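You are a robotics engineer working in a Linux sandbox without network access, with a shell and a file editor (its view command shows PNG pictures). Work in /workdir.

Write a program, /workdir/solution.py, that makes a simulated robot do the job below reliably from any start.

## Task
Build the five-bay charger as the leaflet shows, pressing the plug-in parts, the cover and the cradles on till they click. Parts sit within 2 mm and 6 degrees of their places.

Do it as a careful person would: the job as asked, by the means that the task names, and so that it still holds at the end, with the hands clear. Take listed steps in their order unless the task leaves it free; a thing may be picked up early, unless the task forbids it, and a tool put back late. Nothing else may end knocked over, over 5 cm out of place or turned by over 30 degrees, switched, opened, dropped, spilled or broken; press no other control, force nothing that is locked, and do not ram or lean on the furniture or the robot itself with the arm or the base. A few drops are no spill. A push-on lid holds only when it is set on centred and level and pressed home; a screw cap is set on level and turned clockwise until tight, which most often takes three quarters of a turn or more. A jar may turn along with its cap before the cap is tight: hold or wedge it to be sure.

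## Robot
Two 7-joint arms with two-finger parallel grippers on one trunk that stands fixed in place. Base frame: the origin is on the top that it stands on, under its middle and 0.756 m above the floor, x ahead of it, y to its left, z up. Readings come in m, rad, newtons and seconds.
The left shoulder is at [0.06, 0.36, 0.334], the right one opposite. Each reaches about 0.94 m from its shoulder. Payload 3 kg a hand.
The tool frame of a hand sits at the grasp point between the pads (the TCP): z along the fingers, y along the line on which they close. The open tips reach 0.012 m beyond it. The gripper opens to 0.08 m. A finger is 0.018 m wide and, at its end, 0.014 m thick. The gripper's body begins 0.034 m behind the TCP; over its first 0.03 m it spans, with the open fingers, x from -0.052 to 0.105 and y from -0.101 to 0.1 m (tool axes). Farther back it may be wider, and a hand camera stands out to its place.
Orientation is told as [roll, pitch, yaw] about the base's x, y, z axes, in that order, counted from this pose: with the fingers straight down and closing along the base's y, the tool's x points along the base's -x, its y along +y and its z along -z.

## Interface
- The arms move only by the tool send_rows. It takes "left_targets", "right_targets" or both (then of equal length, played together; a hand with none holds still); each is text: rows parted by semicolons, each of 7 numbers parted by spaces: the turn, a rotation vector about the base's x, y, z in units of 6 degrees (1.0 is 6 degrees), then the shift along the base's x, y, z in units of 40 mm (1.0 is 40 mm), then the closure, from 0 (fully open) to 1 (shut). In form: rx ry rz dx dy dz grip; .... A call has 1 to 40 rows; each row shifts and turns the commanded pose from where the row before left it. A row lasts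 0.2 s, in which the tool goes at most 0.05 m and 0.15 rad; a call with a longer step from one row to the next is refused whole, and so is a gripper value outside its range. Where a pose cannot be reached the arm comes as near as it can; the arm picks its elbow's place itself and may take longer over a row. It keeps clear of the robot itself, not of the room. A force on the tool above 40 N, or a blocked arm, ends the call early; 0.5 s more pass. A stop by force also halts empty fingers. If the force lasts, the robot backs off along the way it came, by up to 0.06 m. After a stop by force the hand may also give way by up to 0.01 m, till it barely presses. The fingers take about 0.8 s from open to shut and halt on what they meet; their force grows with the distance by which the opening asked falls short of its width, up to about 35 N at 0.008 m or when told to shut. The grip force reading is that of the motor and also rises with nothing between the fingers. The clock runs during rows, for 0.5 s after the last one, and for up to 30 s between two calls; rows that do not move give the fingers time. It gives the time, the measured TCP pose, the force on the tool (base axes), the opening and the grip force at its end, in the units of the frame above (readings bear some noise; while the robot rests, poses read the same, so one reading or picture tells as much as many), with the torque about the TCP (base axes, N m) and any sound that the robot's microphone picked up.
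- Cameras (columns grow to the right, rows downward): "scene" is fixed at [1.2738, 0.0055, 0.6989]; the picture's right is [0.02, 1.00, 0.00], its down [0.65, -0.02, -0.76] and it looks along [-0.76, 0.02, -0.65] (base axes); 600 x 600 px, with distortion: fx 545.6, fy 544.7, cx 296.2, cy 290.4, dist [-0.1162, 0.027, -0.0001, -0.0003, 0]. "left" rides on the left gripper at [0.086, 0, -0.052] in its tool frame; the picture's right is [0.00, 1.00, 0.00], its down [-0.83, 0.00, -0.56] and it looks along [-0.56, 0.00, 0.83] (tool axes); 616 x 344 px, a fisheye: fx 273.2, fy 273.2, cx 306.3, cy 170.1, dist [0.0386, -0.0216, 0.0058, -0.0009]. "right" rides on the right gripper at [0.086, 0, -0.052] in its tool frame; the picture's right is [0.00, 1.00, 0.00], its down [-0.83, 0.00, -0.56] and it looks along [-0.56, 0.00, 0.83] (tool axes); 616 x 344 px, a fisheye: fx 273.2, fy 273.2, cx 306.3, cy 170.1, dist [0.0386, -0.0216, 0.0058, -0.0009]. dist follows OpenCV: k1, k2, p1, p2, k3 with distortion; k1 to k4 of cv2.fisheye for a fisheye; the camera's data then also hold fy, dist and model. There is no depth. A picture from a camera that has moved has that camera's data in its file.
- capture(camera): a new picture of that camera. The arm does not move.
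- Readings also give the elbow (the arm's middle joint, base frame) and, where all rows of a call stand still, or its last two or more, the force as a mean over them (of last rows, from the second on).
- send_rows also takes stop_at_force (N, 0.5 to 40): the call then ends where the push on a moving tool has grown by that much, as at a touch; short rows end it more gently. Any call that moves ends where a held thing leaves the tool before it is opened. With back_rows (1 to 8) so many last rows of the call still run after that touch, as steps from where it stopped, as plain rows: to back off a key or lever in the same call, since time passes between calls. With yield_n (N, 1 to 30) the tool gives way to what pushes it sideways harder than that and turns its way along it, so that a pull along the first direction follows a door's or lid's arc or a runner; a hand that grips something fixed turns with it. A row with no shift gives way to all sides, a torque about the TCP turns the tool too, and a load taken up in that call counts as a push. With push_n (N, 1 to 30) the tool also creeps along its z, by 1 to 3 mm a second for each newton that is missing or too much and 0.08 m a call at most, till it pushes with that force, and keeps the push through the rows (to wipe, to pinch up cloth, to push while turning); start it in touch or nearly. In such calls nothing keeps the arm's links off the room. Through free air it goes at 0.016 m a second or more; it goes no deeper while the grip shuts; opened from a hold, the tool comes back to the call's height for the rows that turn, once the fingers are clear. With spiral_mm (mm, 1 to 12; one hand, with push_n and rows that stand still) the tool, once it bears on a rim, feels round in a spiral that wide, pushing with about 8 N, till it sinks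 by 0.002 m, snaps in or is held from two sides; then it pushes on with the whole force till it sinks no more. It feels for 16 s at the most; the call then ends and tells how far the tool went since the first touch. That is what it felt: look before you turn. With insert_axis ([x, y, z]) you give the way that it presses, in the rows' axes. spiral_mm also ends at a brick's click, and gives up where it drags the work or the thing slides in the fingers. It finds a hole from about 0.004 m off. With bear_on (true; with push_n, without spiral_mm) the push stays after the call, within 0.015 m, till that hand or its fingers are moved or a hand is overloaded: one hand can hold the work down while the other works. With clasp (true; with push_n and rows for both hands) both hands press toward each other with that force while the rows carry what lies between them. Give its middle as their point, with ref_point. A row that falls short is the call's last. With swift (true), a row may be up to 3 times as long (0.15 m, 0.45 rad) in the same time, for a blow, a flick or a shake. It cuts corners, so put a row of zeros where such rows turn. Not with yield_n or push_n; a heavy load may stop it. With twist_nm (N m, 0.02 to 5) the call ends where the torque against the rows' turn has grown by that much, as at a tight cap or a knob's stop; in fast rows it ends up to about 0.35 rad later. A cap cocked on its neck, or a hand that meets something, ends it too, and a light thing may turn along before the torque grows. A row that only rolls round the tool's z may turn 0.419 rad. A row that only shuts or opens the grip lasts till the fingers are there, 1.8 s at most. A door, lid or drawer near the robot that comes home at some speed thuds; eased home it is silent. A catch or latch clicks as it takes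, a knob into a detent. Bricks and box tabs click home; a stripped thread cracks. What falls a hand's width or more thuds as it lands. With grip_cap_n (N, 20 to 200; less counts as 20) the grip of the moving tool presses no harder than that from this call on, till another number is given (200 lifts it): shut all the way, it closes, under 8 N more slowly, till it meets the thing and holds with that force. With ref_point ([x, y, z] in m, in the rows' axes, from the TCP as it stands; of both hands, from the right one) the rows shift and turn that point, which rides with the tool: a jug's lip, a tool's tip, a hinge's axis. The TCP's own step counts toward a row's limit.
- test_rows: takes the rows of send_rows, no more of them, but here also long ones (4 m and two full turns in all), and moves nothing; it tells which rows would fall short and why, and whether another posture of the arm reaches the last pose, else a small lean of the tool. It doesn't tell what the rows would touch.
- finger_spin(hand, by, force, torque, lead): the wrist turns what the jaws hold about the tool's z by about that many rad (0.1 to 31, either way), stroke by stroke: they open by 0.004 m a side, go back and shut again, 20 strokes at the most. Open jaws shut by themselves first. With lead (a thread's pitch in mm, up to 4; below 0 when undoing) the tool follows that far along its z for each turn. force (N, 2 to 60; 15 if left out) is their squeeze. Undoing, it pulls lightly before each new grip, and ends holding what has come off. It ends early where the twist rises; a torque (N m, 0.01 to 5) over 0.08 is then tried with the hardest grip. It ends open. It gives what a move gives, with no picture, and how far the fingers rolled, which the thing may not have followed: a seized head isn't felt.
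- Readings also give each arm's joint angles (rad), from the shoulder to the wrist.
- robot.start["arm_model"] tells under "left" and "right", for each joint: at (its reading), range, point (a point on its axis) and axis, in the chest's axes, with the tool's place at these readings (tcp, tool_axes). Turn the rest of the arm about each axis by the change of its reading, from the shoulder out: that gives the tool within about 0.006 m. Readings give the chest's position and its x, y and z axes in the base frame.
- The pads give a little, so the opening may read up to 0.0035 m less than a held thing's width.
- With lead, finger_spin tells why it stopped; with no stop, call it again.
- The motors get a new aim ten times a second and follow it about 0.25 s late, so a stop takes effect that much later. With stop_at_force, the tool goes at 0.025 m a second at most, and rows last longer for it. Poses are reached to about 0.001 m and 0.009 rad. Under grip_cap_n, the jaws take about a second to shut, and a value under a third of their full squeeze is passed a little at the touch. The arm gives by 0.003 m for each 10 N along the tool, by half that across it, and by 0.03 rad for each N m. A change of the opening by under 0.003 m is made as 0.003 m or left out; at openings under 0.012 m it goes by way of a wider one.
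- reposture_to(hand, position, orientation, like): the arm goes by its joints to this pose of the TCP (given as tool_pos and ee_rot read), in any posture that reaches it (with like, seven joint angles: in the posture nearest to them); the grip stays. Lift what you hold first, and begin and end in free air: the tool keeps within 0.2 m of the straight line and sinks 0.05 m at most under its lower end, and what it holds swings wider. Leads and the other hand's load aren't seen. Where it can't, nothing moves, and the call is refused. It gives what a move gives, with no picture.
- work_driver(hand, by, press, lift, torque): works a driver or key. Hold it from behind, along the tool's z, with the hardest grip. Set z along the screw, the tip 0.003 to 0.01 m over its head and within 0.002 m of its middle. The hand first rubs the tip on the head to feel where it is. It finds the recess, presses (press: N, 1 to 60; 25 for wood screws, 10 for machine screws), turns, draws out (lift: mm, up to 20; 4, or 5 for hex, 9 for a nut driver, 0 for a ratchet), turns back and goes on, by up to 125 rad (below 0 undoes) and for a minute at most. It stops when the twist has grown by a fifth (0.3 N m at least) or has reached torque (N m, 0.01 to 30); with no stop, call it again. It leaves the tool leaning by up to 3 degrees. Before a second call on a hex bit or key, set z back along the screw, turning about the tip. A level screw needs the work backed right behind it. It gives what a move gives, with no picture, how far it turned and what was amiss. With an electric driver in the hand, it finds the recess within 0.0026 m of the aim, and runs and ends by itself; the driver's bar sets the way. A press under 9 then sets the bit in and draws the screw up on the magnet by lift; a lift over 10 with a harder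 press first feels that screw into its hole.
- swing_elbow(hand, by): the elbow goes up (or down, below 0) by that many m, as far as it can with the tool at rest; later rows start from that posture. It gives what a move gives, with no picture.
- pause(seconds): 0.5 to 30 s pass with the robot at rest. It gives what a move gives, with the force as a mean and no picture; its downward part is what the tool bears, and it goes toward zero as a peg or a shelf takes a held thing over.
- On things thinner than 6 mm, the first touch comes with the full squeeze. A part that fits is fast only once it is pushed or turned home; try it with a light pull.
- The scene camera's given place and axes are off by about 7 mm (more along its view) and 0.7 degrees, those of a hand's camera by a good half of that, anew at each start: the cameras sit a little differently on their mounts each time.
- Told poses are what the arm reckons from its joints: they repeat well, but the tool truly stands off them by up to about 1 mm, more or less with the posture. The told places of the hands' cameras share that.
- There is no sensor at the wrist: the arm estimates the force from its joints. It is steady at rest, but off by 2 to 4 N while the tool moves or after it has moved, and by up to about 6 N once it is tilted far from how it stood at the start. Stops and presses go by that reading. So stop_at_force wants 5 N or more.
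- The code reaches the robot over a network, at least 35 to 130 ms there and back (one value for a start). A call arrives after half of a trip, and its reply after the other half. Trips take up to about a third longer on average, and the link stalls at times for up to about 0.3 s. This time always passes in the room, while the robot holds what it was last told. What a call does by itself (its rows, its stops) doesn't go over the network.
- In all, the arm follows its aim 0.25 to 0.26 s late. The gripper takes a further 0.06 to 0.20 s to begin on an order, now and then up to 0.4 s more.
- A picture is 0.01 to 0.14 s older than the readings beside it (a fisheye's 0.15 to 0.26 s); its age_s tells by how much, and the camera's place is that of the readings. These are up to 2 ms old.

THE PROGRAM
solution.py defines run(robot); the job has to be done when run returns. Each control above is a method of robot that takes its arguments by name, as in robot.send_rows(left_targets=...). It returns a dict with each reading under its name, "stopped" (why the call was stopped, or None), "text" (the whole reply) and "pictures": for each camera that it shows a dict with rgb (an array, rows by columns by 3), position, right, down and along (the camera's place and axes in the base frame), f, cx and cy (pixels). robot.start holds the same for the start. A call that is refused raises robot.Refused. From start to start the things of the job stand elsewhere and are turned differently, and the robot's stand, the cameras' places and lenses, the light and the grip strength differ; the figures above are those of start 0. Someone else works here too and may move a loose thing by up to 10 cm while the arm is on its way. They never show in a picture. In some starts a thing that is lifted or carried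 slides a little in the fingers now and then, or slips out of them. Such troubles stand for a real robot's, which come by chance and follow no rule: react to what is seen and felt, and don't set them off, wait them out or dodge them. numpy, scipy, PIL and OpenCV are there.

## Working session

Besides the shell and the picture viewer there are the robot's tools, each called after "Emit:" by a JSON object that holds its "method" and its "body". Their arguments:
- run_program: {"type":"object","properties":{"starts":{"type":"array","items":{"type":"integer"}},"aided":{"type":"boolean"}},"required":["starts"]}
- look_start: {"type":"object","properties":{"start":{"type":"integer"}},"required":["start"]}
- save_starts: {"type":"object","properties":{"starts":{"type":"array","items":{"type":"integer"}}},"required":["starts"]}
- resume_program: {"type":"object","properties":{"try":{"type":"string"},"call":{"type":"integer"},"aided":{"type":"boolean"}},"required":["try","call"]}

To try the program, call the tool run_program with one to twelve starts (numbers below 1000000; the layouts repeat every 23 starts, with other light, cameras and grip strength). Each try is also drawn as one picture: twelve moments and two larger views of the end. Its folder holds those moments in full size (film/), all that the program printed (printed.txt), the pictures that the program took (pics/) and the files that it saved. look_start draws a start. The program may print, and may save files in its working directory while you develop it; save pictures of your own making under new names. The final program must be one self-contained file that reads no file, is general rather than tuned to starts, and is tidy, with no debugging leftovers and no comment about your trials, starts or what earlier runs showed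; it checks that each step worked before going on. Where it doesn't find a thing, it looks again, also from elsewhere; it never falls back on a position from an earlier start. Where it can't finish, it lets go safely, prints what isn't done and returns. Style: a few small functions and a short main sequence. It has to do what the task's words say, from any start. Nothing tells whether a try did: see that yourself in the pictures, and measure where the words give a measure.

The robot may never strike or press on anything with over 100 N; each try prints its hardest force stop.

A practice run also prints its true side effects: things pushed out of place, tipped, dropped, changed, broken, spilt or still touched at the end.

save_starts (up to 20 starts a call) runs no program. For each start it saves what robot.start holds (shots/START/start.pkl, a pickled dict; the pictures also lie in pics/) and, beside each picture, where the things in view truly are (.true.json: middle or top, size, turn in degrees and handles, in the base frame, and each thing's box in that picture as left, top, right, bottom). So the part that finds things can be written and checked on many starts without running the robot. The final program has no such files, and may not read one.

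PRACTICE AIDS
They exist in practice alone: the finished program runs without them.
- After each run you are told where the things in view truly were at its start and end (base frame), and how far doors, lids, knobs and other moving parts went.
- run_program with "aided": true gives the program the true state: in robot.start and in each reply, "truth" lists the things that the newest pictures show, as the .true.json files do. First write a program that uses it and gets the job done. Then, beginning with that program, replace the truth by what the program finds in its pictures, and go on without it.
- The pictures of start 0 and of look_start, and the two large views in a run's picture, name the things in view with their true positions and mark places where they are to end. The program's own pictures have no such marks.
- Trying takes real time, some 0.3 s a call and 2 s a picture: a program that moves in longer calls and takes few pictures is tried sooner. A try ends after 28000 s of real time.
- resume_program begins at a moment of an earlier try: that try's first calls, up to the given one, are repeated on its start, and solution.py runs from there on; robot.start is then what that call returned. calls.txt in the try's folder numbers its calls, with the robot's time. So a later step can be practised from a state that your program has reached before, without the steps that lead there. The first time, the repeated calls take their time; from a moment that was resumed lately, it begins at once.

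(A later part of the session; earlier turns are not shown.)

```bash
cd /workdir && cat src/80_skills.py
```

```text
# ---------------------------------------------------------------- handling a part

def hover(tool, height):
    """The tool drawn up in the plane of its pads."""
    return pose(unit(Z - tool[:3, 1] * tool[2, 1]) * height) @ tool


def locate(bench, part, near, setbacks):
    """A loose part of this kind, measured from close by: the nearest to a spot, or after setbacks another."""
    mirages = []
    for search in range(4):
        if bench.missing(part) > 0 and search < 2:
            with contextlib.suppress(Trouble):
                inspect(bench, part, near, 130, 200)
        if bench.missing(part) > 0 or search > 1 or (search, setbacks % 4) == (0, 3):
            survey(bench, 210 - 20 * search, mirages)
        known = sorted((thing for thing in bench.loose if thing.shape is part), key=lambda thing: norm(thing.middle - near))
        if known:
            guess = known[(search == 0) * (setbacks // 2) % len(known)]
            near = guess.middle
            with contextlib.suppress(Trouble):
                if found := inspect(bench, part, near, 16, part.overlook + 8 * (setbacks % 3)):
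                    return found[0]
            mirages.append(Thing(part.solid, guess.pose))
    raise Trouble(f"no loose {part.name} is to be seen")


def take_hold(bench, thing, move):
    """Close the fingers on a thing. Returns its pose in the tool's frame."""
    part, arm, others, tool = thing.shape, move.arm, bench.things(thing), thing.pose @ move.shove @ move.grasp
    arm.width = move.width
    arm.grip(move.width + move.spare)
    bench.approach(arm, tool, hover(tool, 25))
    view = bench.look(arm)
    seen, _ = fit([(view, thing)], thing.pose, spread(0.5, 0.5), others)
    note("last look", o6(thing.pose, seen), merit(Thing(part, seen), [view], others), thing.merit, len(view.edges(thing, others)))
    if len(view.edges(thing, others)) > 20 and merit(Thing(part, seen), [view], others) < 0.25:
        raise Trouble(f"the {part.name} no longer lies where it was")
    if not arm.move(bench.kit @ seen @ move.shove @ move.grasp, 4, stop_at_force=8):
        raise Trouble(f"the fingers met something beside the {part.name}")
    arm.grip(0)
    miss = offset(inv(move.grasp), inv(bench.tool(arm)) @ seen @ move.shove)
    note("gripped", arm.width, arm.opening, miss[3:], arm.force)
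    if not -4 < arm.opening - move.width < min(1 + move.spare - TAKING, 8):
        raise Trouble(f"the fingers missed the {part.name}")
    return nudged(inv(move.grasp), miss * (0, 1, 0, 1, 0, 1))


def pick(bench, thing, move):
    move.arm.load, move.arm.source = [Thing(thing.shape, take_hold(bench, thing, move))], thing.pose @ move.shove
    bench.loose.remove(thing)
    move.arm.move(raised(move.arm.tool, 30), 6)


def release(bench, arm):
    """Let go and lift the hand clear."""
    bench.loose += placed(bench.tool(arm), arm.load)
    arm.load = []
    arm.grip(max(arm.width, arm.opening) + LEAVING)
    arm.move(hover(arm.tool, 35), 7)


def check_load(bench, arm, view):
    """Measure anew where the part sits in the fingers."""
    tool = view.pose @ inv(arm.mount)
    thing, = placed(tool, arm.load)
    sight = unit(thing.middle - view.eye)
    axes = np.c_[np.cross(tool[:3, 1], sight), tool[:3, 1], sight]
    thing.pose, _ = fit([(view, thing)], thing.pose, spread((0.2, 0.1, 0.2), (1, 0.3, 0.1), axes), bench.things())
    note("load", o6(arm.load[0].pose, inv(tool) @ thing.pose), merit(thing, [view], bench.things()), arm.opening, truth_gap(bench, thing))
    arm.load = placed(inv(tool), [thing])


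def on_host(bench, host, view, held=()):
    """Place a view by what a part goes into alone, since that has some play."""
    anchor(view, [host], spread((0.12, 0.12, 0.5), (1, 1, 0.3)), bench.things() + list(held))
    return view


def line_up(bench, arm, goal, host, slacks):
    """Bring the part just over its goal, looking till it is within the next slack. Returns the tool's pose at the goal."""
    part, home = arm.load[0].shape, goal @ inv(arm.load[0].pose)
    bench.approach(arm, home, raised(home, part.depth + 15))
    for slack in slacks:
        view = on_host(bench, host, bench.look(arm), placed(bench.tool(arm), arm.load))
        check_load(bench, arm, view)
        miss = offset(view.pose @ inv(arm.mount) @ arm.load[0].pose, raised(goal, part.depth + 3))
        home = arm.tool @ arm.mount @ inv(view.pose) @ goal @ inv(arm.load[0].pose)
        note("line", miss * np.r_[[1 / DEG] * 3, 1, 1, 1], agreement(host, [view], bench.things() + placed(bench.tool(arm), arm.load)))
        if max(norm(miss[3:5]), abs(miss[2]) * part.radius, abs(miss[5]) / 3) < slack:
            break
        arm.move(raised(home, part.depth + 3), 4, stop_at_force=8)
    return home


def set_down(bench, arm, rest):
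    home = line_up(bench, arm, rest, bench.landmarks[1], (1, 1))
    arm.move(raised(arm.tool, (home - arm.tool)[2, 3] + 0.5), 1, stop_at_force=7)
    note("set", o6(home, arm.tool), arm.force)
    release(bench, arm)


def press(arm):
    """Press down till it clicks. The arm's give steers it sideways, so it aims against that, to keep the push straight."""
    way = 0.25 * unit((arm.pivots[0] - arm.tool[:3, 3]) * (1, 1, 0)) - Z
    for newtons, options in ((20, {}), (30, {}), (30, {}), (30, {"spiral_mm": 1.5}), (30, {})):
        force = arm.push(newtons, way, **options)
        note("push", o6(_HOME[0], arm.tool), force, arm.clicked, way)
        if arm.clicked:
            break
        way += np.clip(0.02 * force, -0.15, 0.15) * (1, 1, 0)


def insert(bench, arm, seat):
    """Lower the part into its seat, feeling round for the way in if it catches, press it home and let go."""
    part = arm.load[0].shape
    home, arm.clicked = line_up(bench, arm, seat, bench.host(part), (0.5, 0.5, 0.6, 0.8, 1, 1.2)), False
    arm.move(raised(arm.tool, (home - arm.tool)[2, 3] - 1), 0.8, stop_at_force=10)
    note("down", o6(home, arm.tool), arm.force, _HOME.insert(0, home) or "")
    if (arm.tool - home)[2, 3] > 0.6 * part.depth:
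        arm.push(12, spiral_mm=3)
        note("spiral", o6(home, arm.tool), arm.force)
    if (arm.tool - home)[2, 3] > part.depth - 1 and not arm.clicked:
        raise Trouble(f"the {part.name} does not go into its seat")
    if part.snaps:
        press(arm)
    else:
        arm.push(10)
        note("push", o6(home, arm.tool), arm.force)
    if arm.clicked:
        arm.load = []
        bench.built.append(Thing(part, seat))
    release(bench, arm)


def sits_right(bench, thing, seat):
    """Measure a part at its seat from close by. Returns whether it is well within what is allowed."""
    part, others, thing.pose = thing.shape, bench.things(thing), seat
    views = [on_host(bench, bench.host(part), view) for view in bench.views(thing.middle, part.overlook)]
    seen = surest(way(part, seat, views, others, True) for way in (refine, settle))
    thing.pose, miss = seen.pose, offset(seat @ pose(part.middle), seen.pose @ pose(part.middle))
    note("SEATED", part.name, miss * np.r_[[1 / DEG] * 3, 1, 1, 1], seen.merit)
    return seen.merit > 0.35 and norm(miss[:3]) < 4 * DEG and norm(miss[3:]) < 1.8 and abs(miss[1]) * part.radius < 2


def true_up(bench, thing):
    """Check a part that has clicked in. If it leans, grip it where it is and press it straight."""
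    seat = thing.pose
    for attempt in range(3):
        try:
            if sits_right(bench, thing, seat):
                return
            move = plan(bench, thing, [seat], attempt)
            held = take_hold(bench, thing, move)
            upright = pose(thing.pose[:3, 3] * Z + seat[:3, 3] * (1, 1, 0), seat[:3, :3])
            move.arm.move(bench.kit @ upright @ inv(held), 1, stop_at_force=15)
            press(move.arm)
            release(bench, move.arm)
        except Trouble as trouble:
            recover(bench, trouble)
        finally:
            thing.pose = seat
    print(f"A {thing.shape.name} has clicked in, but may not sit straight.")


def pinch_back(bench, x):
    """Pinch the block at x towards the base's back wall, rocking it till the two are as near as they should be."""
    tools = pose((x, BASE.high[1] / 2, 27.3)) @ DOWN @ BLOCK.twins
    strains = effort(bench, tools, np.ones(2, bool))
    if strains.min() == np.inf:
        raise Trouble("the end of the circuit board is out of reach")
    arm, tool = bench.workers[strains.argmin() // 2], tools[strains.argmin() % 2]
    arm.width = BASE.high[1]
    arm.grip(arm.width + 12)
    bench.approach(arm, tool, hover(tool, 30))
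    bench.look(arm)
    arm.move(bench.kit @ tool, 4, stop_at_force=8)
    arm.grip(arm.width - 8)
    middle, pin = arm.tool, bench.kit @ pose((x, -14, 14))
    for rock in (4 * DEG, -4 * DEG) * 15:
        note("pinch", x, o6(tool, bench.tool(arm)), arm.opening, arm.force)
        if arm.opening < arm.width - 0.7:
            break
        arm.move(pin @ pose(turn=X * rock) @ inv(pin) @ middle, stop_at_force=25)
    release(bench, arm)


def centre_board(bench):
    """Check that pressing has not wedged an end of the board forward, where its block would miss the cradle."""
    board, seat = bench.host(BLOCK), BOARD.seats[0]
    for _ in range(4):
        try:
            sits_right(bench, board, seat)
            x, y, _ = min(apply(board.pose, [X * BAYS[0], X * BAYS[-1]]), key=lambda end: end[1])
            note("board end", x, y)
            if y > -1.3:
                return
            pinch_back(bench, x)
        except Trouble as trouble:
            recover(bench, trouble)
        finally:
            board.pose = seat
    print("The circuit board may not sit straight.")


def recover(bench, trouble):
    """Put back what is held, and lift the hands clear."""
    note("TROUBLE", trouble)
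    print(f"Setback: {trouble}.")
    for arm in bench.workers:
        with contextlib.suppress(Trouble):
            if arm.load:
                arm.move(raised(arm.tool, 20), 5)
                set_down(bench, arm, arm.source)
        with contextlib.suppress(Trouble):
            if arm.load:
                arm.move(raised(arm.tool, -bench.tool(arm)[2, 3]), 1, stop_at_force=6)
        with contextlib.suppress(Trouble):
            if bench.tool(arm)[2, 3] < 70:
                release(bench, arm)


def build_in(bench, part):
    """Bring one more part of this kind into a seat."""
    seats = [seat @ twin for seat in bench.free_seats(part) for twin in part.twins]
    near, count, setbacks, moves = np.zeros(3), len(bench.built), 0, 0
    while len(bench.built) == count:
        if setbacks > 8 or moves > 16:
            raise Trouble(f"a {part.name} could not be built in")
        try:
            thing = locate(bench, part, near, setbacks)
            near = thing.middle
            move = plan(bench, thing, seats, setbacks + moves // 4)
            pick(bench, thing, move)
            near, moves = move.goal[:3, 3], moves + 1
            if not any(np.allclose(move.goal, seat) for seat in seats):
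                set_down(bench, move.arm, move.goal)
                setbacks = 0
                continue
            insert(bench, move.arm, move.goal)
            if not move.arm.clicked:
                if part.snaps or not sits_right(bench, bench.loose[-1], move.goal):
                    raise Trouble(f"the {part.name} is not home")
                bench.built.append(Thing(bench.loose.pop().shape, move.goal))
        except Trouble as trouble:
            setbacks += 1
            recover(bench, trouble)
    if part.snaps:
        true_up(bench, bench.built[-1])


def run(robot):
    bench, steps = Bench(robot), (INLET, BAR, BOARD, MODULE, BLOCK, COVER, CRADLE)
    try:
        survey(bench, 230)
        for part in steps:
            while bench.free_seats(part):
                build_in(bench, part)
            if part is BLOCK:
                centre_board(bench)
        print("The charger is built.")
    except Trouble as trouble:
        left = [f"{len(bench.free_seats(part))} {part.name}" for part in steps if bench.free_seats(part)]
        print(f"Stopped, as {trouble}. Not built in: {', '.join(left)}.")
    for arm in bench.workers:
        with contextlib.suppress(Trouble):
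            bench.travel(arm, arm.parked)
```

```bash
cd /workdir && cat src/10_geometry.py src/20_models.py src/30_vision.py
```

```text
"""Build the five-bay charger.

Lengths are in mm, angles in rad, and poses are 4 x 4 matrices. Every thing is a union of
boxes, which serves both to find it in the pictures and to keep the hands clear of it.
"""
import collections
import contextlib
import functools
import itertools

import cv2
import numpy as np
from scipy.ndimage import gaussian_filter, grey_opening
from scipy.optimize import least_squares
from scipy.spatial import ConvexHull
from scipy.spatial.transform import Rotation

X, Y, Z = np.eye(3)
DEG = np.pi / 180
inv, norm = np.linalg.inv, np.linalg.norm


# ---------------------------------------------------------------- geometry

def pose(place=(0, 0, 0), turn=(0, 0, 0)):
    """A pose from a place and a rotation vector or matrix."""
    out = np.eye(4)
    turn = np.asarray(turn, float)
    out[:3, :3] = turn if turn.ndim == 2 else cv2.Rodrigues(turn)[0]
    out[:3, 3] = place
    return out


def apply(frame, points):
    return np.asarray(points, float) @ frame[:3, :3].T + frame[:3, 3]


def nudged(frame, step):
    """The pose turned about its own origin by step[:3] and shifted by step[3:]."""
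    return pose(frame[:3, 3] + step[3:], pose(turn=step[:3])[:3, :3] @ frame[:3, :3])


def offset(start, end):
    """The step that nudges one pose into another."""
    turn = Rotation.from_matrix(end[:3, :3] @ start[:3, :3].T).as_rotvec()
    return np.r_[turn, end[:3, 3] - start[:3, 3]]


def raised(frame, height):
    return pose(Z * height) @ frame


def levelled(frame):
    return pose(frame[:3, 3], Z * np.arctan2(frame[1, 0], frame[0, 0]))


def unit(vectors):
    return vectors / (norm(vectors, axis=-1, keepdims=True) + 1e-12)


def box(half_x, half_y, bottom, top, x=0, y=0):
    return [[(x - half_x, x + half_x), (y - half_y, y + half_y), (bottom, top)]]


def ring(half_x, half_y, wall, bottom, top, x=0, y=0):
    """Four walls round an opening of the given half size."""
    return [part for side in (-1, 1) for part in
            box(wall / 2, half_y + wall, bottom, top, x + side * (half_x + wall / 2), y)
            + box(half_x + wall, wall / 2, bottom, top, x, y + side * (half_y + wall / 2))]


def distance(boxes, points):
    """Signed distance from each point to the nearest box."""
    flat = np.ascontiguousarray(points.reshape(-1, 3).T)
    beyond = np.maximum(boxes[:, :, :1] - flat, flat - boxes[:, :, 1:])
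    return (norm(np.maximum(beyond, 0), axis=1) + np.minimum(beyond.max(1), 0)).min(0).reshape(points.shape[:-1])


def blocked(boxes, eye, points):
    """Whether a box lies between the eye and each point."""
    sight = points - eye
    length = norm(sight, axis=1, keepdims=True)
    pace = (length / np.where(abs(sight) < 1e-9, 1e-9, sight)).astype(np.float32)
    enter, leave = 0, (length - 0.3).astype(np.float32)
    for axis in range(3):
        low, high = ((boxes[:, axis] + (0.03, -0.03) - eye[axis]).T.astype(np.float32))[:, None] * pace[:, axis, None]
        enter, leave = np.maximum(enter, np.minimum(low, high)), np.minimum(leave, np.maximum(low, high))
    return (enter < leave).any(1)


def edges_of(boxes, density):
    """Points on the outer edges of a union of boxes, each with the spans of its two faces."""
    found = []
    for limits, axis in itertools.product(boxes, range(3)):
        count = int(np.ceil(np.ptp(limits[axis]) ** 0.6 * density))
        spans = list(limits)
        spans[axis] = limits[axis, 0] + (np.arange(count) + 0.5) / count * np.ptp(limits[axis])
        found += [(*point, axis) for point in itertools.product(*spans)]
    found = np.unique(np.round(found, 3), axis=0)
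    points, ways = found[:, :3], np.eye(3)[found[:, 3].astype(int)]
    quarters = np.array([np.stack([a * np.roll(ways, 1, 1), b * np.roll(ways, 2, 1)], 1)
                         for a in (-1, 1) for b in (-1, 1)])
    probes = points + 0.02 * quarters.sum(2) + 0.011 * ways
    solid = distance(boxes, probes) < 0
    outer = np.flatnonzero(solid.sum(0) == 1)
    quarter = solid.argmax(0)[outer]
    faces, inside = quarters[quarter, outer], probes[quarter, outer]
    goes_on = [distance(boxes, inside[:, None] + faces * reach) < 0 for reach in np.arange(0.25, 10, 0.5)]
    return points[outer], faces * np.cumprod(goes_on, 0).sum(0)[..., None] / 2


def skin_of(boxes, step):
    """Points spread over the faces of boxes."""
    points = []
    for limits in boxes:
        axes = [np.linspace(*span, int(np.ceil(np.ptp(span) / step)) + 1) for span in limits]
        grid = np.stack(np.meshgrid(*axes), -1).reshape(-1, 3)
        points.append(grid[distance(limits[None], grid) > -1e-6])
    return np.concatenate(points)


# ---------------------------------------------------------------- the kit

SIGHTS = unit(skin_of(np.array(box(3, 3, -3, 3)), 1.2))


class Shape:
    """Pieces, whose edges show in a picture, and plain boxes, which only take up room."""

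    def __init__(self, name, pieces, plain=(), density=2.0, corners=None, bevel=0.0, colour=None):
        self.name, self.bevel, self.colour = name, bevel, colour
        self.boxes = np.array(sum(pieces, []) + list(plain), float)
        self.points, self.faces = map(np.concatenate, zip(*(edges_of(np.array(p, float), density) for p in pieces)))
        if corners:
            inset = corners - abs(self.points[:, :2])
            sharp = ~((inset > -0.2) & (inset < 5)).all(1)
            self.points, self.faces = self.points[sharp], self.faces[sharp]
        self.low, self.high = self.boxes[:, :, 0].min(0), self.boxes[:, :, 1].max(0)
        self.bounds = np.c_[self.low, self.high][None]
        self.middle, self.radius = (self.low + self.high) / 2, float(norm(self.high - self.low)) / 2

    def outlines(self):
        """For each of the SIGHTS, 60 of the edge points that show from there."""
        shown = [np.flatnonzero(~blocked(self.boxes, self.middle + sight * 8 * self.radius, self.points))
                 for sight in SIGHTS]
        return np.array([points[np.linspace(0, len(points) - 1, 60).astype(int)] for points in shown])


class Part(Shape):
    """A shape to be built in.

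    ups are its directions that may point up where it lies, rests those it may be set down with.
    Each of its handles is a box and the axes to grip it along. It goes depth mm into its
    seats on the shape called host, and snaps tells whether it must then be pressed till it clicks.
    """

    def __init__(self, name, colour, pieces, plain=(), *, ups, rests, handles, host, seats, depth,
                 snaps=False, twofold=False, **options):
        super().__init__(name, pieces, plain, colour=colour, **options)
        self.ups, self.rests, self.handles = unit(np.array(ups, float)), rests, handles
        self.host, self.seats, self.depth, self.snaps = host, [pose(seat) for seat in seats], depth, snaps
        self.twins = [pose(turn=Z * turn) for turn in (0, np.pi)[:1 + twofold]]
        self.overlook = 190 if self.radius > 100 else 110  # the height from which a camera measures it well
        self.solid = Shape(name, [self.bounds.tolist()], density=0.01, colour=colour)
        skin = np.unique(skin_of(self.boxes, min(6, self.radius / 4)).round(1), axis=0)
        sides = ConvexHull(skin).equations
        self.hull = skin[(skin @ sides[:, :3].T + sides[:, 3]).max(1) > -0.1]


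class Thing:
    """A shape in a pose, and how sure the pictures are of it."""

    def __init__(self, shape, frame):
        self.shape, self.pose, self.merit = shape, frame, 1.0

    @property
    def middle(self):
        return apply(self.pose, self.shape.middle)


SIDES = (-1, 1)
BAYS = (-92, -46, 0, 46, 92)
NESTS = list(itertools.product((180, 238, 296), (-15, 45)))

# The kit's frame: origin on the tray under the middle of the base, x towards the inlet's notch.
BASE = Shape("base", [
    box(1.25, 29, 0, 20, -123.75) + box(125, 29, 0, 2.5) + box(5.5, 8, 0, 5, 119.5)
    + [b for s in SIDES for b in box(125, 1.25, 0, 20, 0, s * 27.75) + box(1.25, 10.5, 0, 20, 123.75, s * 18.5)]],
    [b for s in SIDES for b in ring(35.4, 8.4, 1.5, 0, 5.5, s * 50) + box(3.5, 3.5, 0, 13, s * 103, 14)
     + box(3.5, 3.5, 0, 13, s * 103, -14) + box(1.8, 1.8, 0, 19, s * 103, -14)], 1.0, (125, 29), colour="black")
FITTINGS = Shape("stops, nests and rails on the tray", [
    [b for s in SIDES for t in SIDES
     for b in box(10.8, 3.7, 0, 7.7, s * 122.85, t * 33.9) + box(3.7, 10.8, 0, 7.7, s * 129.95, t * 26.8)],
    [b for x, y in NESTS for b in ring(6, 4, 4, 0, 8, x, y)]],
    [b for s in SIDES for b in box(3, 26, 0, 8, s * 70, 93) + box(3, 36, 0, 4, s * 69, 177)], 1.0, colour="black")
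TRAY = Shape("tray", [box(349.3, 149.25, -9, 0, 0, 75)], density=1)
LANDMARKS = (BASE, FITTINGS, TRAY)
LEAFLET = Shape("leaflet", [box(210, 152, -2, 0, 0, 152)], density=1)
TABLE = Shape("table", [box(2000, 2000, -500, -9)], density=0.01)
OUT_OF_BOUNDS = Shape("space off the table's corner", [box(400, 400, 0, 2000, -930, -640)], density=0.01)
STAND = Shape("the arms' feet and the pole between them", [box(55, 55, 0, 1200)],
              [b for s in SIDES for half in ((110, 60), (90, 90), (60, 110)) for b in box(*half, 0, 200, 60, s * 360)], 0.01)

INLET = Part("power inlet", "blue",
             [box(4.08, 11, 0, 14.5, -2.92) + box(1.25, 11, 0, 14.5, 5.75) + box(7, 7.7, 0, 14.5)],
             ups=[Z, X, -X, Y], rests=[Z, X, -X, Y, -Y], handles=[(box(7, 11, 0, 14.5), [X, Y, Z])],
             host=BASE, seats=[(120.9, 0, 5)], depth=15)
BAR = Part("ballast bar", "grey", [box(35, 8, 0, 10)],
           ups=[Z, Y], rests=[Z, Y], handles=[(box(35, 8, 0, 10), [X, Y, Z])],
           host=BASE, seats=[(s * 50, 0, 2.5) for s in SIDES], depth=3, twofold=True)
BOARD = Part("circuit board", "green",
             [box(109, 20, 0, 1.6), box(7.3, 5.3, 1.6, 8.6, -23, -11)] + [box(7.3, 5.3, 1.6, 8.6, x, 6) for x in BAYS],
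             ups=[Z], rests=[], handles=[(box(7.3, 5.3, 1.6, 8.6, 0, 6), [X])],
             host=BASE, seats=[(0, 0, 13)], depth=6, density=1.2)
MODULE = Part("controller module", "grey", [box(11, 7, 0, 8), box(5, 3, -5, 0)], box(4, 2, -6, 0),
              ups=[Z, -Z, Y, X, (0, 6, 4.8), (6, 0, 6.8)], rests=[X, -X, Y, -Y, -Z],
              handles=[(box(11, 7, 0, 8), [X, Y])],
              host=BOARD, seats=[(-23, -11, 21.6)], depth=6, snaps=True, twofold=True, bevel=0.22)
BLOCK = Part("contact block", "orange",
             [box(7, 6, 0, 10), box(5, 3, -5, 0), box(0.7, 0.7, 10, 18.3, -3.25) + box(0.7, 0.7, 10, 18.3, 3.25)],
             box(4, 2, -6, 0), ups=[Y, X, Z], rests=[Y, -Y, X, -X],
             handles=[(box(7, 6, 0, 10), [X, Y]), (box(4, 0.7, -6, 18.3), [Z])],
             host=BOARD, seats=[(x, 6, 21.6) for x in BAYS], depth=6, snaps=True, twofold=True, bevel=0.22)
COVER = Part("cover", "grey",
             [ring(122.5, 26.5, 2.5, 0, 16) + [b for x in BAYS for b in ring(14, 18, 10, 14, 16, x)]
              + [b for s in SIDES for b in box(5, 28, 14, 16, s * 119)]],
             [b for s in SIDES for b in box(120, 0.7, -4, 0, 0, s * 25.5)],
             ups=[Z], rests=[], handles=[(box(32, 10, 14, 16), [X]), (box(10, 29, 0, 16), [Y])],
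             host=BASE, seats=[(0, 0, 20)], depth=4, snaps=True, density=1.2, corners=(125, 29))
STRIPE = np.linspace((-105, -26, 16), (105, -26, 16))  # the green line along the front of the cover
CRADLE = Part("cradle", "black", [ring(16.5, 21.5, 2.5, 0, 12.5) + box(19, 24, 0, 2) + box(16, 1.25, 0, 23, 0, 22.75)],
              box(13.7, 17.7, -6, 0), ups=[Z, X, -X, Y, -Y, (0, 1, -4.4)], rests=[Z, X, -X, Y, -Y],
              handles=[(box(19, 24, 0, 12.5), [X, Y])],
              host=COVER, seats=[(x, 0, 36) for x in BAYS], depth=6, snaps=True, corners=(19, 24))

# The hand, in the tool's frame; a finger's frame lies on its pad.
MOUNT = pose((86, 0, -52), -Y * 34.16 * DEG) @ pose(turn=Z * 90 * DEG)
FINGER = Shape("finger", [box(8.85, 4.75, -5.6, 9.4, 0, 4.75), box(8.85, 2.4, -5.6, 9.4, 0, 11.9)],
               box(5, 7, 9.4, 11.5, 0, 7.2) + box(9.5, 6, -15, -6.5, 0, 15) + box(10.5, 7, -36, -15, 0, 20))
PALM = Shape("palm", [box(14, 101, -50, -34) + box(21, 102, -70, -50) + box(28, 103, -100, -70)
                      + box(15, 16, -82, -45, -37) + box(40, 12, -100, -70, 60)], density=0.01)
CLAW = Shape("room that a finger takes", [box(8.75, 7.25, -6.5, 12, 0, 7.25)], FINGER.boxes[-2:].tolist(), 0.01)
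CAMERA = Shape("camera", [box(12, 12, -25, -1)], density=0.01)


def fingers(opening, shape=CLAW):
    return [Thing(shape, pose(turn=Z * turn) @ pose(Y * opening / 2)) for turn in (0, np.pi)]


def placed(frame, things):
    return [Thing(thing.shape, frame @ thing.pose) for thing in things]


WRIST = [Thing(PALM, np.eye(4)), Thing(CAMERA, MOUNT)]


def gaps(points, things, limit):
    """The distance from each point to the nearest of the things, or the limit if that is less."""
    found = np.full(points.shape[:-1], float(limit))
    for thing in things:
        local = apply(inv(thing.pose), points)
        near = distance(thing.shape.bounds, local) < limit
        found[near] = np.minimum(found[near], distance(thing.shape.boxes, local[near]))
    return found


def room_for(riders, frames, things, limit):
    """For each frame, the least gap between the things and those that ride on it, or the limit if that is less."""
    boxes = frames[:, None] @ [rider.pose @ pose(limits.mean(1)) for rider in riders for limits in rider.shape.boxes]
    halves = np.concatenate([np.ptp(rider.shape.boxes, axis=2) / 2 for rider in riders])
    found = np.full(len(frames), float(limit))
    centres, radii = boxes[..., :3, 3].copy(), norm(halves, axis=1) + limit
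    for thing in things:
        back, sizes = inv(thing.pose), np.ptp(thing.shape.boxes, axis=2) / 2
        frame, n = np.nonzero(distance(thing.shape.bounds, apply(back, centres)) < radii)
        local = back @ boxes[frame, n]
        spans, middles = local[:, :3, :3] * halves[n, None], thing.shape.boxes.mean(2)
        b, a = np.nonzero(np.all([abs(local[:, i, 3] - middles[:, i, None]) - sizes[:, i, None]
                                  < abs(spans[:, i]) @ np.ones(3) + limit for i in range(3)], 0))
        own = local[a, :3, :3].mT
        axes = unit(np.hstack([own, own * 0 + np.eye(3)] + [own @ np.cross(np.eye(3), axis) for axis in (X, Y, Z)]))
        gap = abs(axes @ (local[a, :3, 3] - middles[b])[..., None]) - abs(axes) @ sizes[b, :, None]
        np.minimum.at(found, frame[a], (gap[..., 0] - abs(axes @ spans[a]) @ np.ones(3)).max(1))
    return found

# ---------------------------------------------------------------- fitting shapes to pictures

NEAR = (6, 4, 3, 2, 2, 1.5, 1.5)
WIDE = (16, 14, 12, 10, 8, 6) + NEAR


def told_pose(picture):
    left, _, right = np.linalg.svd(np.c_[picture["right"], picture["down"], picture["along"]])
    return pose(np.array(picture["position"]) * 1000, left @ right)


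class View:
    """A picture, the pose of its camera, and the parts of the hand that stand in front of it."""

    def __init__(self, picture, frame, own=()):
        self.picture, self.pose, self.own, self.grains = picture, frame, list(own), {}
        self.light = cv2.GaussianBlur((picture["rgb"] / np.float32(255)) ** 2.2, (0, 0), 0.7)
        self.image = 255 * self.light ** (1 / 2.2)
        self.focus = np.array([picture["f"], picture["fy"]])
        self.centre = np.array([picture["cx"], picture["cy"]])
        self.fisheye = picture["model"] == "fisheye"
        self.bend = np.array(picture["dist"])[[3, 2, 1, 0] if self.fisheye else [4, 1, 0]]

    @property
    def eye(self):
        return self.pose[:3, 3]

    def project(self, points):
        local = (points - self.eye) @ self.pose[:3, :3]
        aside = np.hypot(local[..., 0], local[..., 1]) + 1e-9
        angle = np.arctan2(aside, local[..., 2])
        angle = np.minimum(angle, 1.7) if self.fisheye else np.tan(np.minimum(angle, 0.9))
        radius = angle * np.polyval(np.r_[self.bend, 1], angle ** 2)
        return local[..., :2] * (radius / aside)[..., None] * self.focus + self.centre

    def slope(self, points):
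        """The pixels of points, and how they move per mm."""
        pixels = self.project(points)
        return pixels, np.stack([self.project(points + axis * 0.01) - pixels for axis in (X, Y, Z)], -1) * 100

    def grain(self, blur):
        """At each pixel, the doubled angle across an edge as a complex number, of size near 1 if the edge is clear."""
        blur = 1.5 ** max(-1, round(np.log(blur) / np.log(1.5)))
        if blur not in self.grains:
            image = cv2.GaussianBlur(self.image, (0, 0), blur)
            down, right = np.gradient(image * (1 + blur), axis=(0, 1))
            doubled = (right + 1j * down) ** 2
            self.grains[blur] = doubled.sum(2) / (abs(doubled).sum(2) + (4 + 0.1 * image.mean(2)) ** 2)
        return self.grains[blur]

    def sees(self, points, things):
        """Whether each point lies in the picture, hidden by none of the things."""
        pixels = self.project(points)
        seen = (pixels > 6).all(1) & (pixels < np.array(self.image.shape[1::-1]) - 7).all(1)
        if self.fisheye:
            seen &= norm(pixels - self.centre, axis=1) < 280
        for thing in placed(self.pose, self.own) + list(things):
            near = np.flatnonzero(seen)
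            near = near[norm(np.cross(unit(points[near] - self.eye), thing.middle - self.eye), axis=1)
                        < thing.shape.radius]
            if len(near):
                back = inv(thing.pose)
                seen[near] = ~blocked(thing.shape.boxes, apply(back, self.eye), apply(back, points[near]))
        return seen

    def facing(self, thing):
        """For each of the thing's edge points, how many of its two faces are turned to the camera."""
        sight = thing.shape.points - apply(inv(thing.pose), self.eye)
        return (np.einsum("nfj,nj->nf", thing.shape.faces, sight) > 0).sum(1)

    def edges(self, thing, others=()):
        """The thing's edge points that show here, bar those that a thin face crowds against another edge."""
        points, faces = apply(thing.pose, thing.shape.points), thing.shape.faces @ thing.pose[:3, :3].T
        slope, facing = self.slope(points)[1], self.facing(thing)
        along = np.einsum("nij,nj->ni", slope, unit(np.cross(faces[:, 0], faces[:, 1])))
        width = abs(np.einsum("ni,nij,nfj->nf", unit(along)[:, ::-1] * (1, -1), slope, faces))
        clear = (facing == 1) | ((facing == 2) & (width.min(1) > 3.5))
        chosen = np.flatnonzero(clear & (norm(along, axis=1) > 0.2 * norm(slope, axis=(1, 2))))
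        return chosen[self.sees(points[chosen], [thing] + [t for t in others if t is not thing])]

    def match(self, thing, chosen, reach):
        """For edge points: how their pixel moves with the pose, how far off the picture's edge is, its strength."""
        faces = thing.shape.faces[chosen]
        points = apply(thing.pose, thing.shape.points[chosen] + thing.shape.bevel * unit(faces).sum(1))
        pixels, slope = self.slope(points)
        along = unit(np.einsum("nij,nj->ni", slope, np.cross(faces[:, 0], faces[:, 1]) @ thing.pose[:3, :3].T))
        across = along[:, ::-1] * (1, -1)
        steps = np.arange(-np.ceil(reach) - 1.5, np.ceil(reach) + 1.6, 0.5)
        line = pixels[:, None] + across[:, None] * steps[:, None]
        profile = sum(sample(self.light, line + along[:, None] * shift) for shift in (-1.5, 0, 1.5)) / 3
        rise = norm(profile[:, 2:] - profile[:, :-2], axis=2)
        before, here, after = rise[:, :-2], rise[:, 1:-1], rise[:, 2:]
        contrast = ((here >= before) & (here > after)) * here / np.sqrt(abs(profile[:, 2:-2]).mean(2) + 0.005)
        best = np.arange(len(points)), (np.sqrt(contrast) * np.exp(-(steps[2:-2] / reach) ** 2)).argmax(1)
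        before, here, after, contrast = before[best], here[best], after[best], contrast[best]
        miss = steps[2:-2][best[1]] + (contrast > 0) * (after - before) / np.maximum(8 * here - 4 * (before + after), 1e-9)
        return points, np.einsum("ni,nij->nj", across, slope), miss, contrast ** 2 / (contrast ** 2 + 0.05 ** 2)


def sample(image, pixels):
    return cv2.remap(image, pixels.astype(np.float32), None, cv2.INTER_CUBIC, borderMode=cv2.BORDER_REPLICATE)


def spread(turn, shift, axes=np.eye(3)):
    """The weight of a guessed pose that may be off by so many degrees and mm about and along the axes."""
    both = np.kron(np.eye(2), axes[:3, :3])
    return both @ np.diag(1 / np.r_[np.ones(3) * turn * DEG, np.ones(3) * shift] ** 2) @ both.T


def fit(sightings, frame, prior, others=(), reaches=NEAR):
    """Move a frame, and the things that ride on it, till their edges lie on those in the views.

    sightings are pairs of a view and a thing. Returns the frame and the weight of the evidence.
    """
    now, weight = frame, np.zeros((6, 6))
    for turn, reach in enumerate(reaches):
        moved = placed(now @ inv(frame), [thing for _, thing in sightings])
        if turn % 3 == 0:
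            still = [t for t in others if not any(t is thing for _, thing in sightings)]
            shown = [view.edges(thing, still + [t for (v, _), t in zip(sightings, moved) if v is view])
                     for (view, _), thing in zip(sightings, moved)]
        weight, drive = np.zeros((6, 6)), prior @ offset(now, frame)
        for (view, _), thing, chosen in zip(sightings, moved, shown):
            if len(chosen):
                points, pull, miss, strength = view.match(thing, chosen, reach)
                rows = np.c_[np.cross(points - now[:3, 3], pull), pull]
                trust = strength / (1 + (3 * miss / reach) ** 2) * (1.5 / reach) ** 2
                weight += rows.T @ (rows * trust[:, None])
                drive += rows.T @ (trust * miss)
        now = nudged(now, np.linalg.solve(weight + prior, drive))
    return now, weight


def anchor(view, marks, prior, others):
    """Correct the pose of a view's camera by things whose poses are known."""
    seen, _ = fit([(view, mark) for mark in marks], view.pose, prior, others)
    view.pose = view.pose @ inv(seen) @ view.pose


def agreement(thing, views, others=()):
    """The share of the thing's edges that the views show in place. Its far ends count most, faint creases least."""
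    marks, weights = [], []
    for view in views:
        chosen = view.edges(thing, others)
        if len(chosen):
            _, pull, miss, strength = view.match(thing, chosen, 2.5)
            left = miss
            for _ in range(3):  # the camera may stand a little off its reckoned place
                trust = strength * np.exp(-(left / 2) ** 2) / len(miss)
                left = miss - pull @ np.linalg.solve(pull.T * trust @ pull + 0.2 * np.eye(3), pull.T * trust @ miss)
            marks += list(np.sqrt(strength) * np.exp(-left ** 2))
            excuse = 0.75 * (view.facing(thing)[chosen] == 2) * (1 - strength)
            weights += list((400 + norm(thing.shape.points[chosen] - thing.shape.middle, axis=1) ** 2) * (1 - excuse))
    return np.dot(marks, weights) / (sum(weights) + 2500)


def likeness(shape, frames, shifts, views, blur):
    """A quick score for the shape in each of the frames, moved by each of that frame's shifts."""
    total = 0
    for view in views:
        sight = view.eye - frames[:, :3, 3] - frames[:, :3, :3] @ shape.middle
        chosen = shape.outlines[(np.einsum("na,nab->nb", sight, frames[:, :3, :3]) @ SIGHTS.T).argmax(1)]
        pixels, slope = view.slope(shape.points[chosen] @ frames[:, :3, :3].mT + frames[:, None, :3, 3])
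        ways = np.cross(shape.faces[:, 0], shape.faces[:, 1])[chosen] @ frames[:, :3, :3].mT
        along = (unit(np.einsum("npia,npa->npi", slope, ways)) @ (1, -1j)).astype(np.complex64)
        grain = np.pad(view.grain(blur * view.focus[0] / norm(sight[0])), 1)
        column, row = (np.clip(pixels[:, None, :, i] + shifts @ slope[:, :, i].mT + 1.5, 0, grain.shape[1 - i] - 1)
                       .astype(int) for i in (0, 1))
        total = total - (grain[row, column] @ along[..., None] ** 2)[..., 0].real / chosen.shape[1]
    return total / len(views)


def likeliest(shape, frames, shifts, views, blur, count=1):
    """The best few of those poses, no two of them turned nearly alike."""
    shifts = np.broadcast_to(shifts, (len(frames), *shifts.shape[-2:]))
    scores = np.concatenate([likeness(shape, frames[n:n + 50], shifts[n:n + 50], views, blur)
                             for n in range(0, len(frames), 50)])
    found = []
    for n in np.argsort(-scores.max(1)):
        if len(found) < count and all(norm(offset(frames[n], other)[:3]) > 20 * DEG for other in found):
            found.append(pose(shifts[n, scores[n].argmax()]) @ frames[n])
    return found
```

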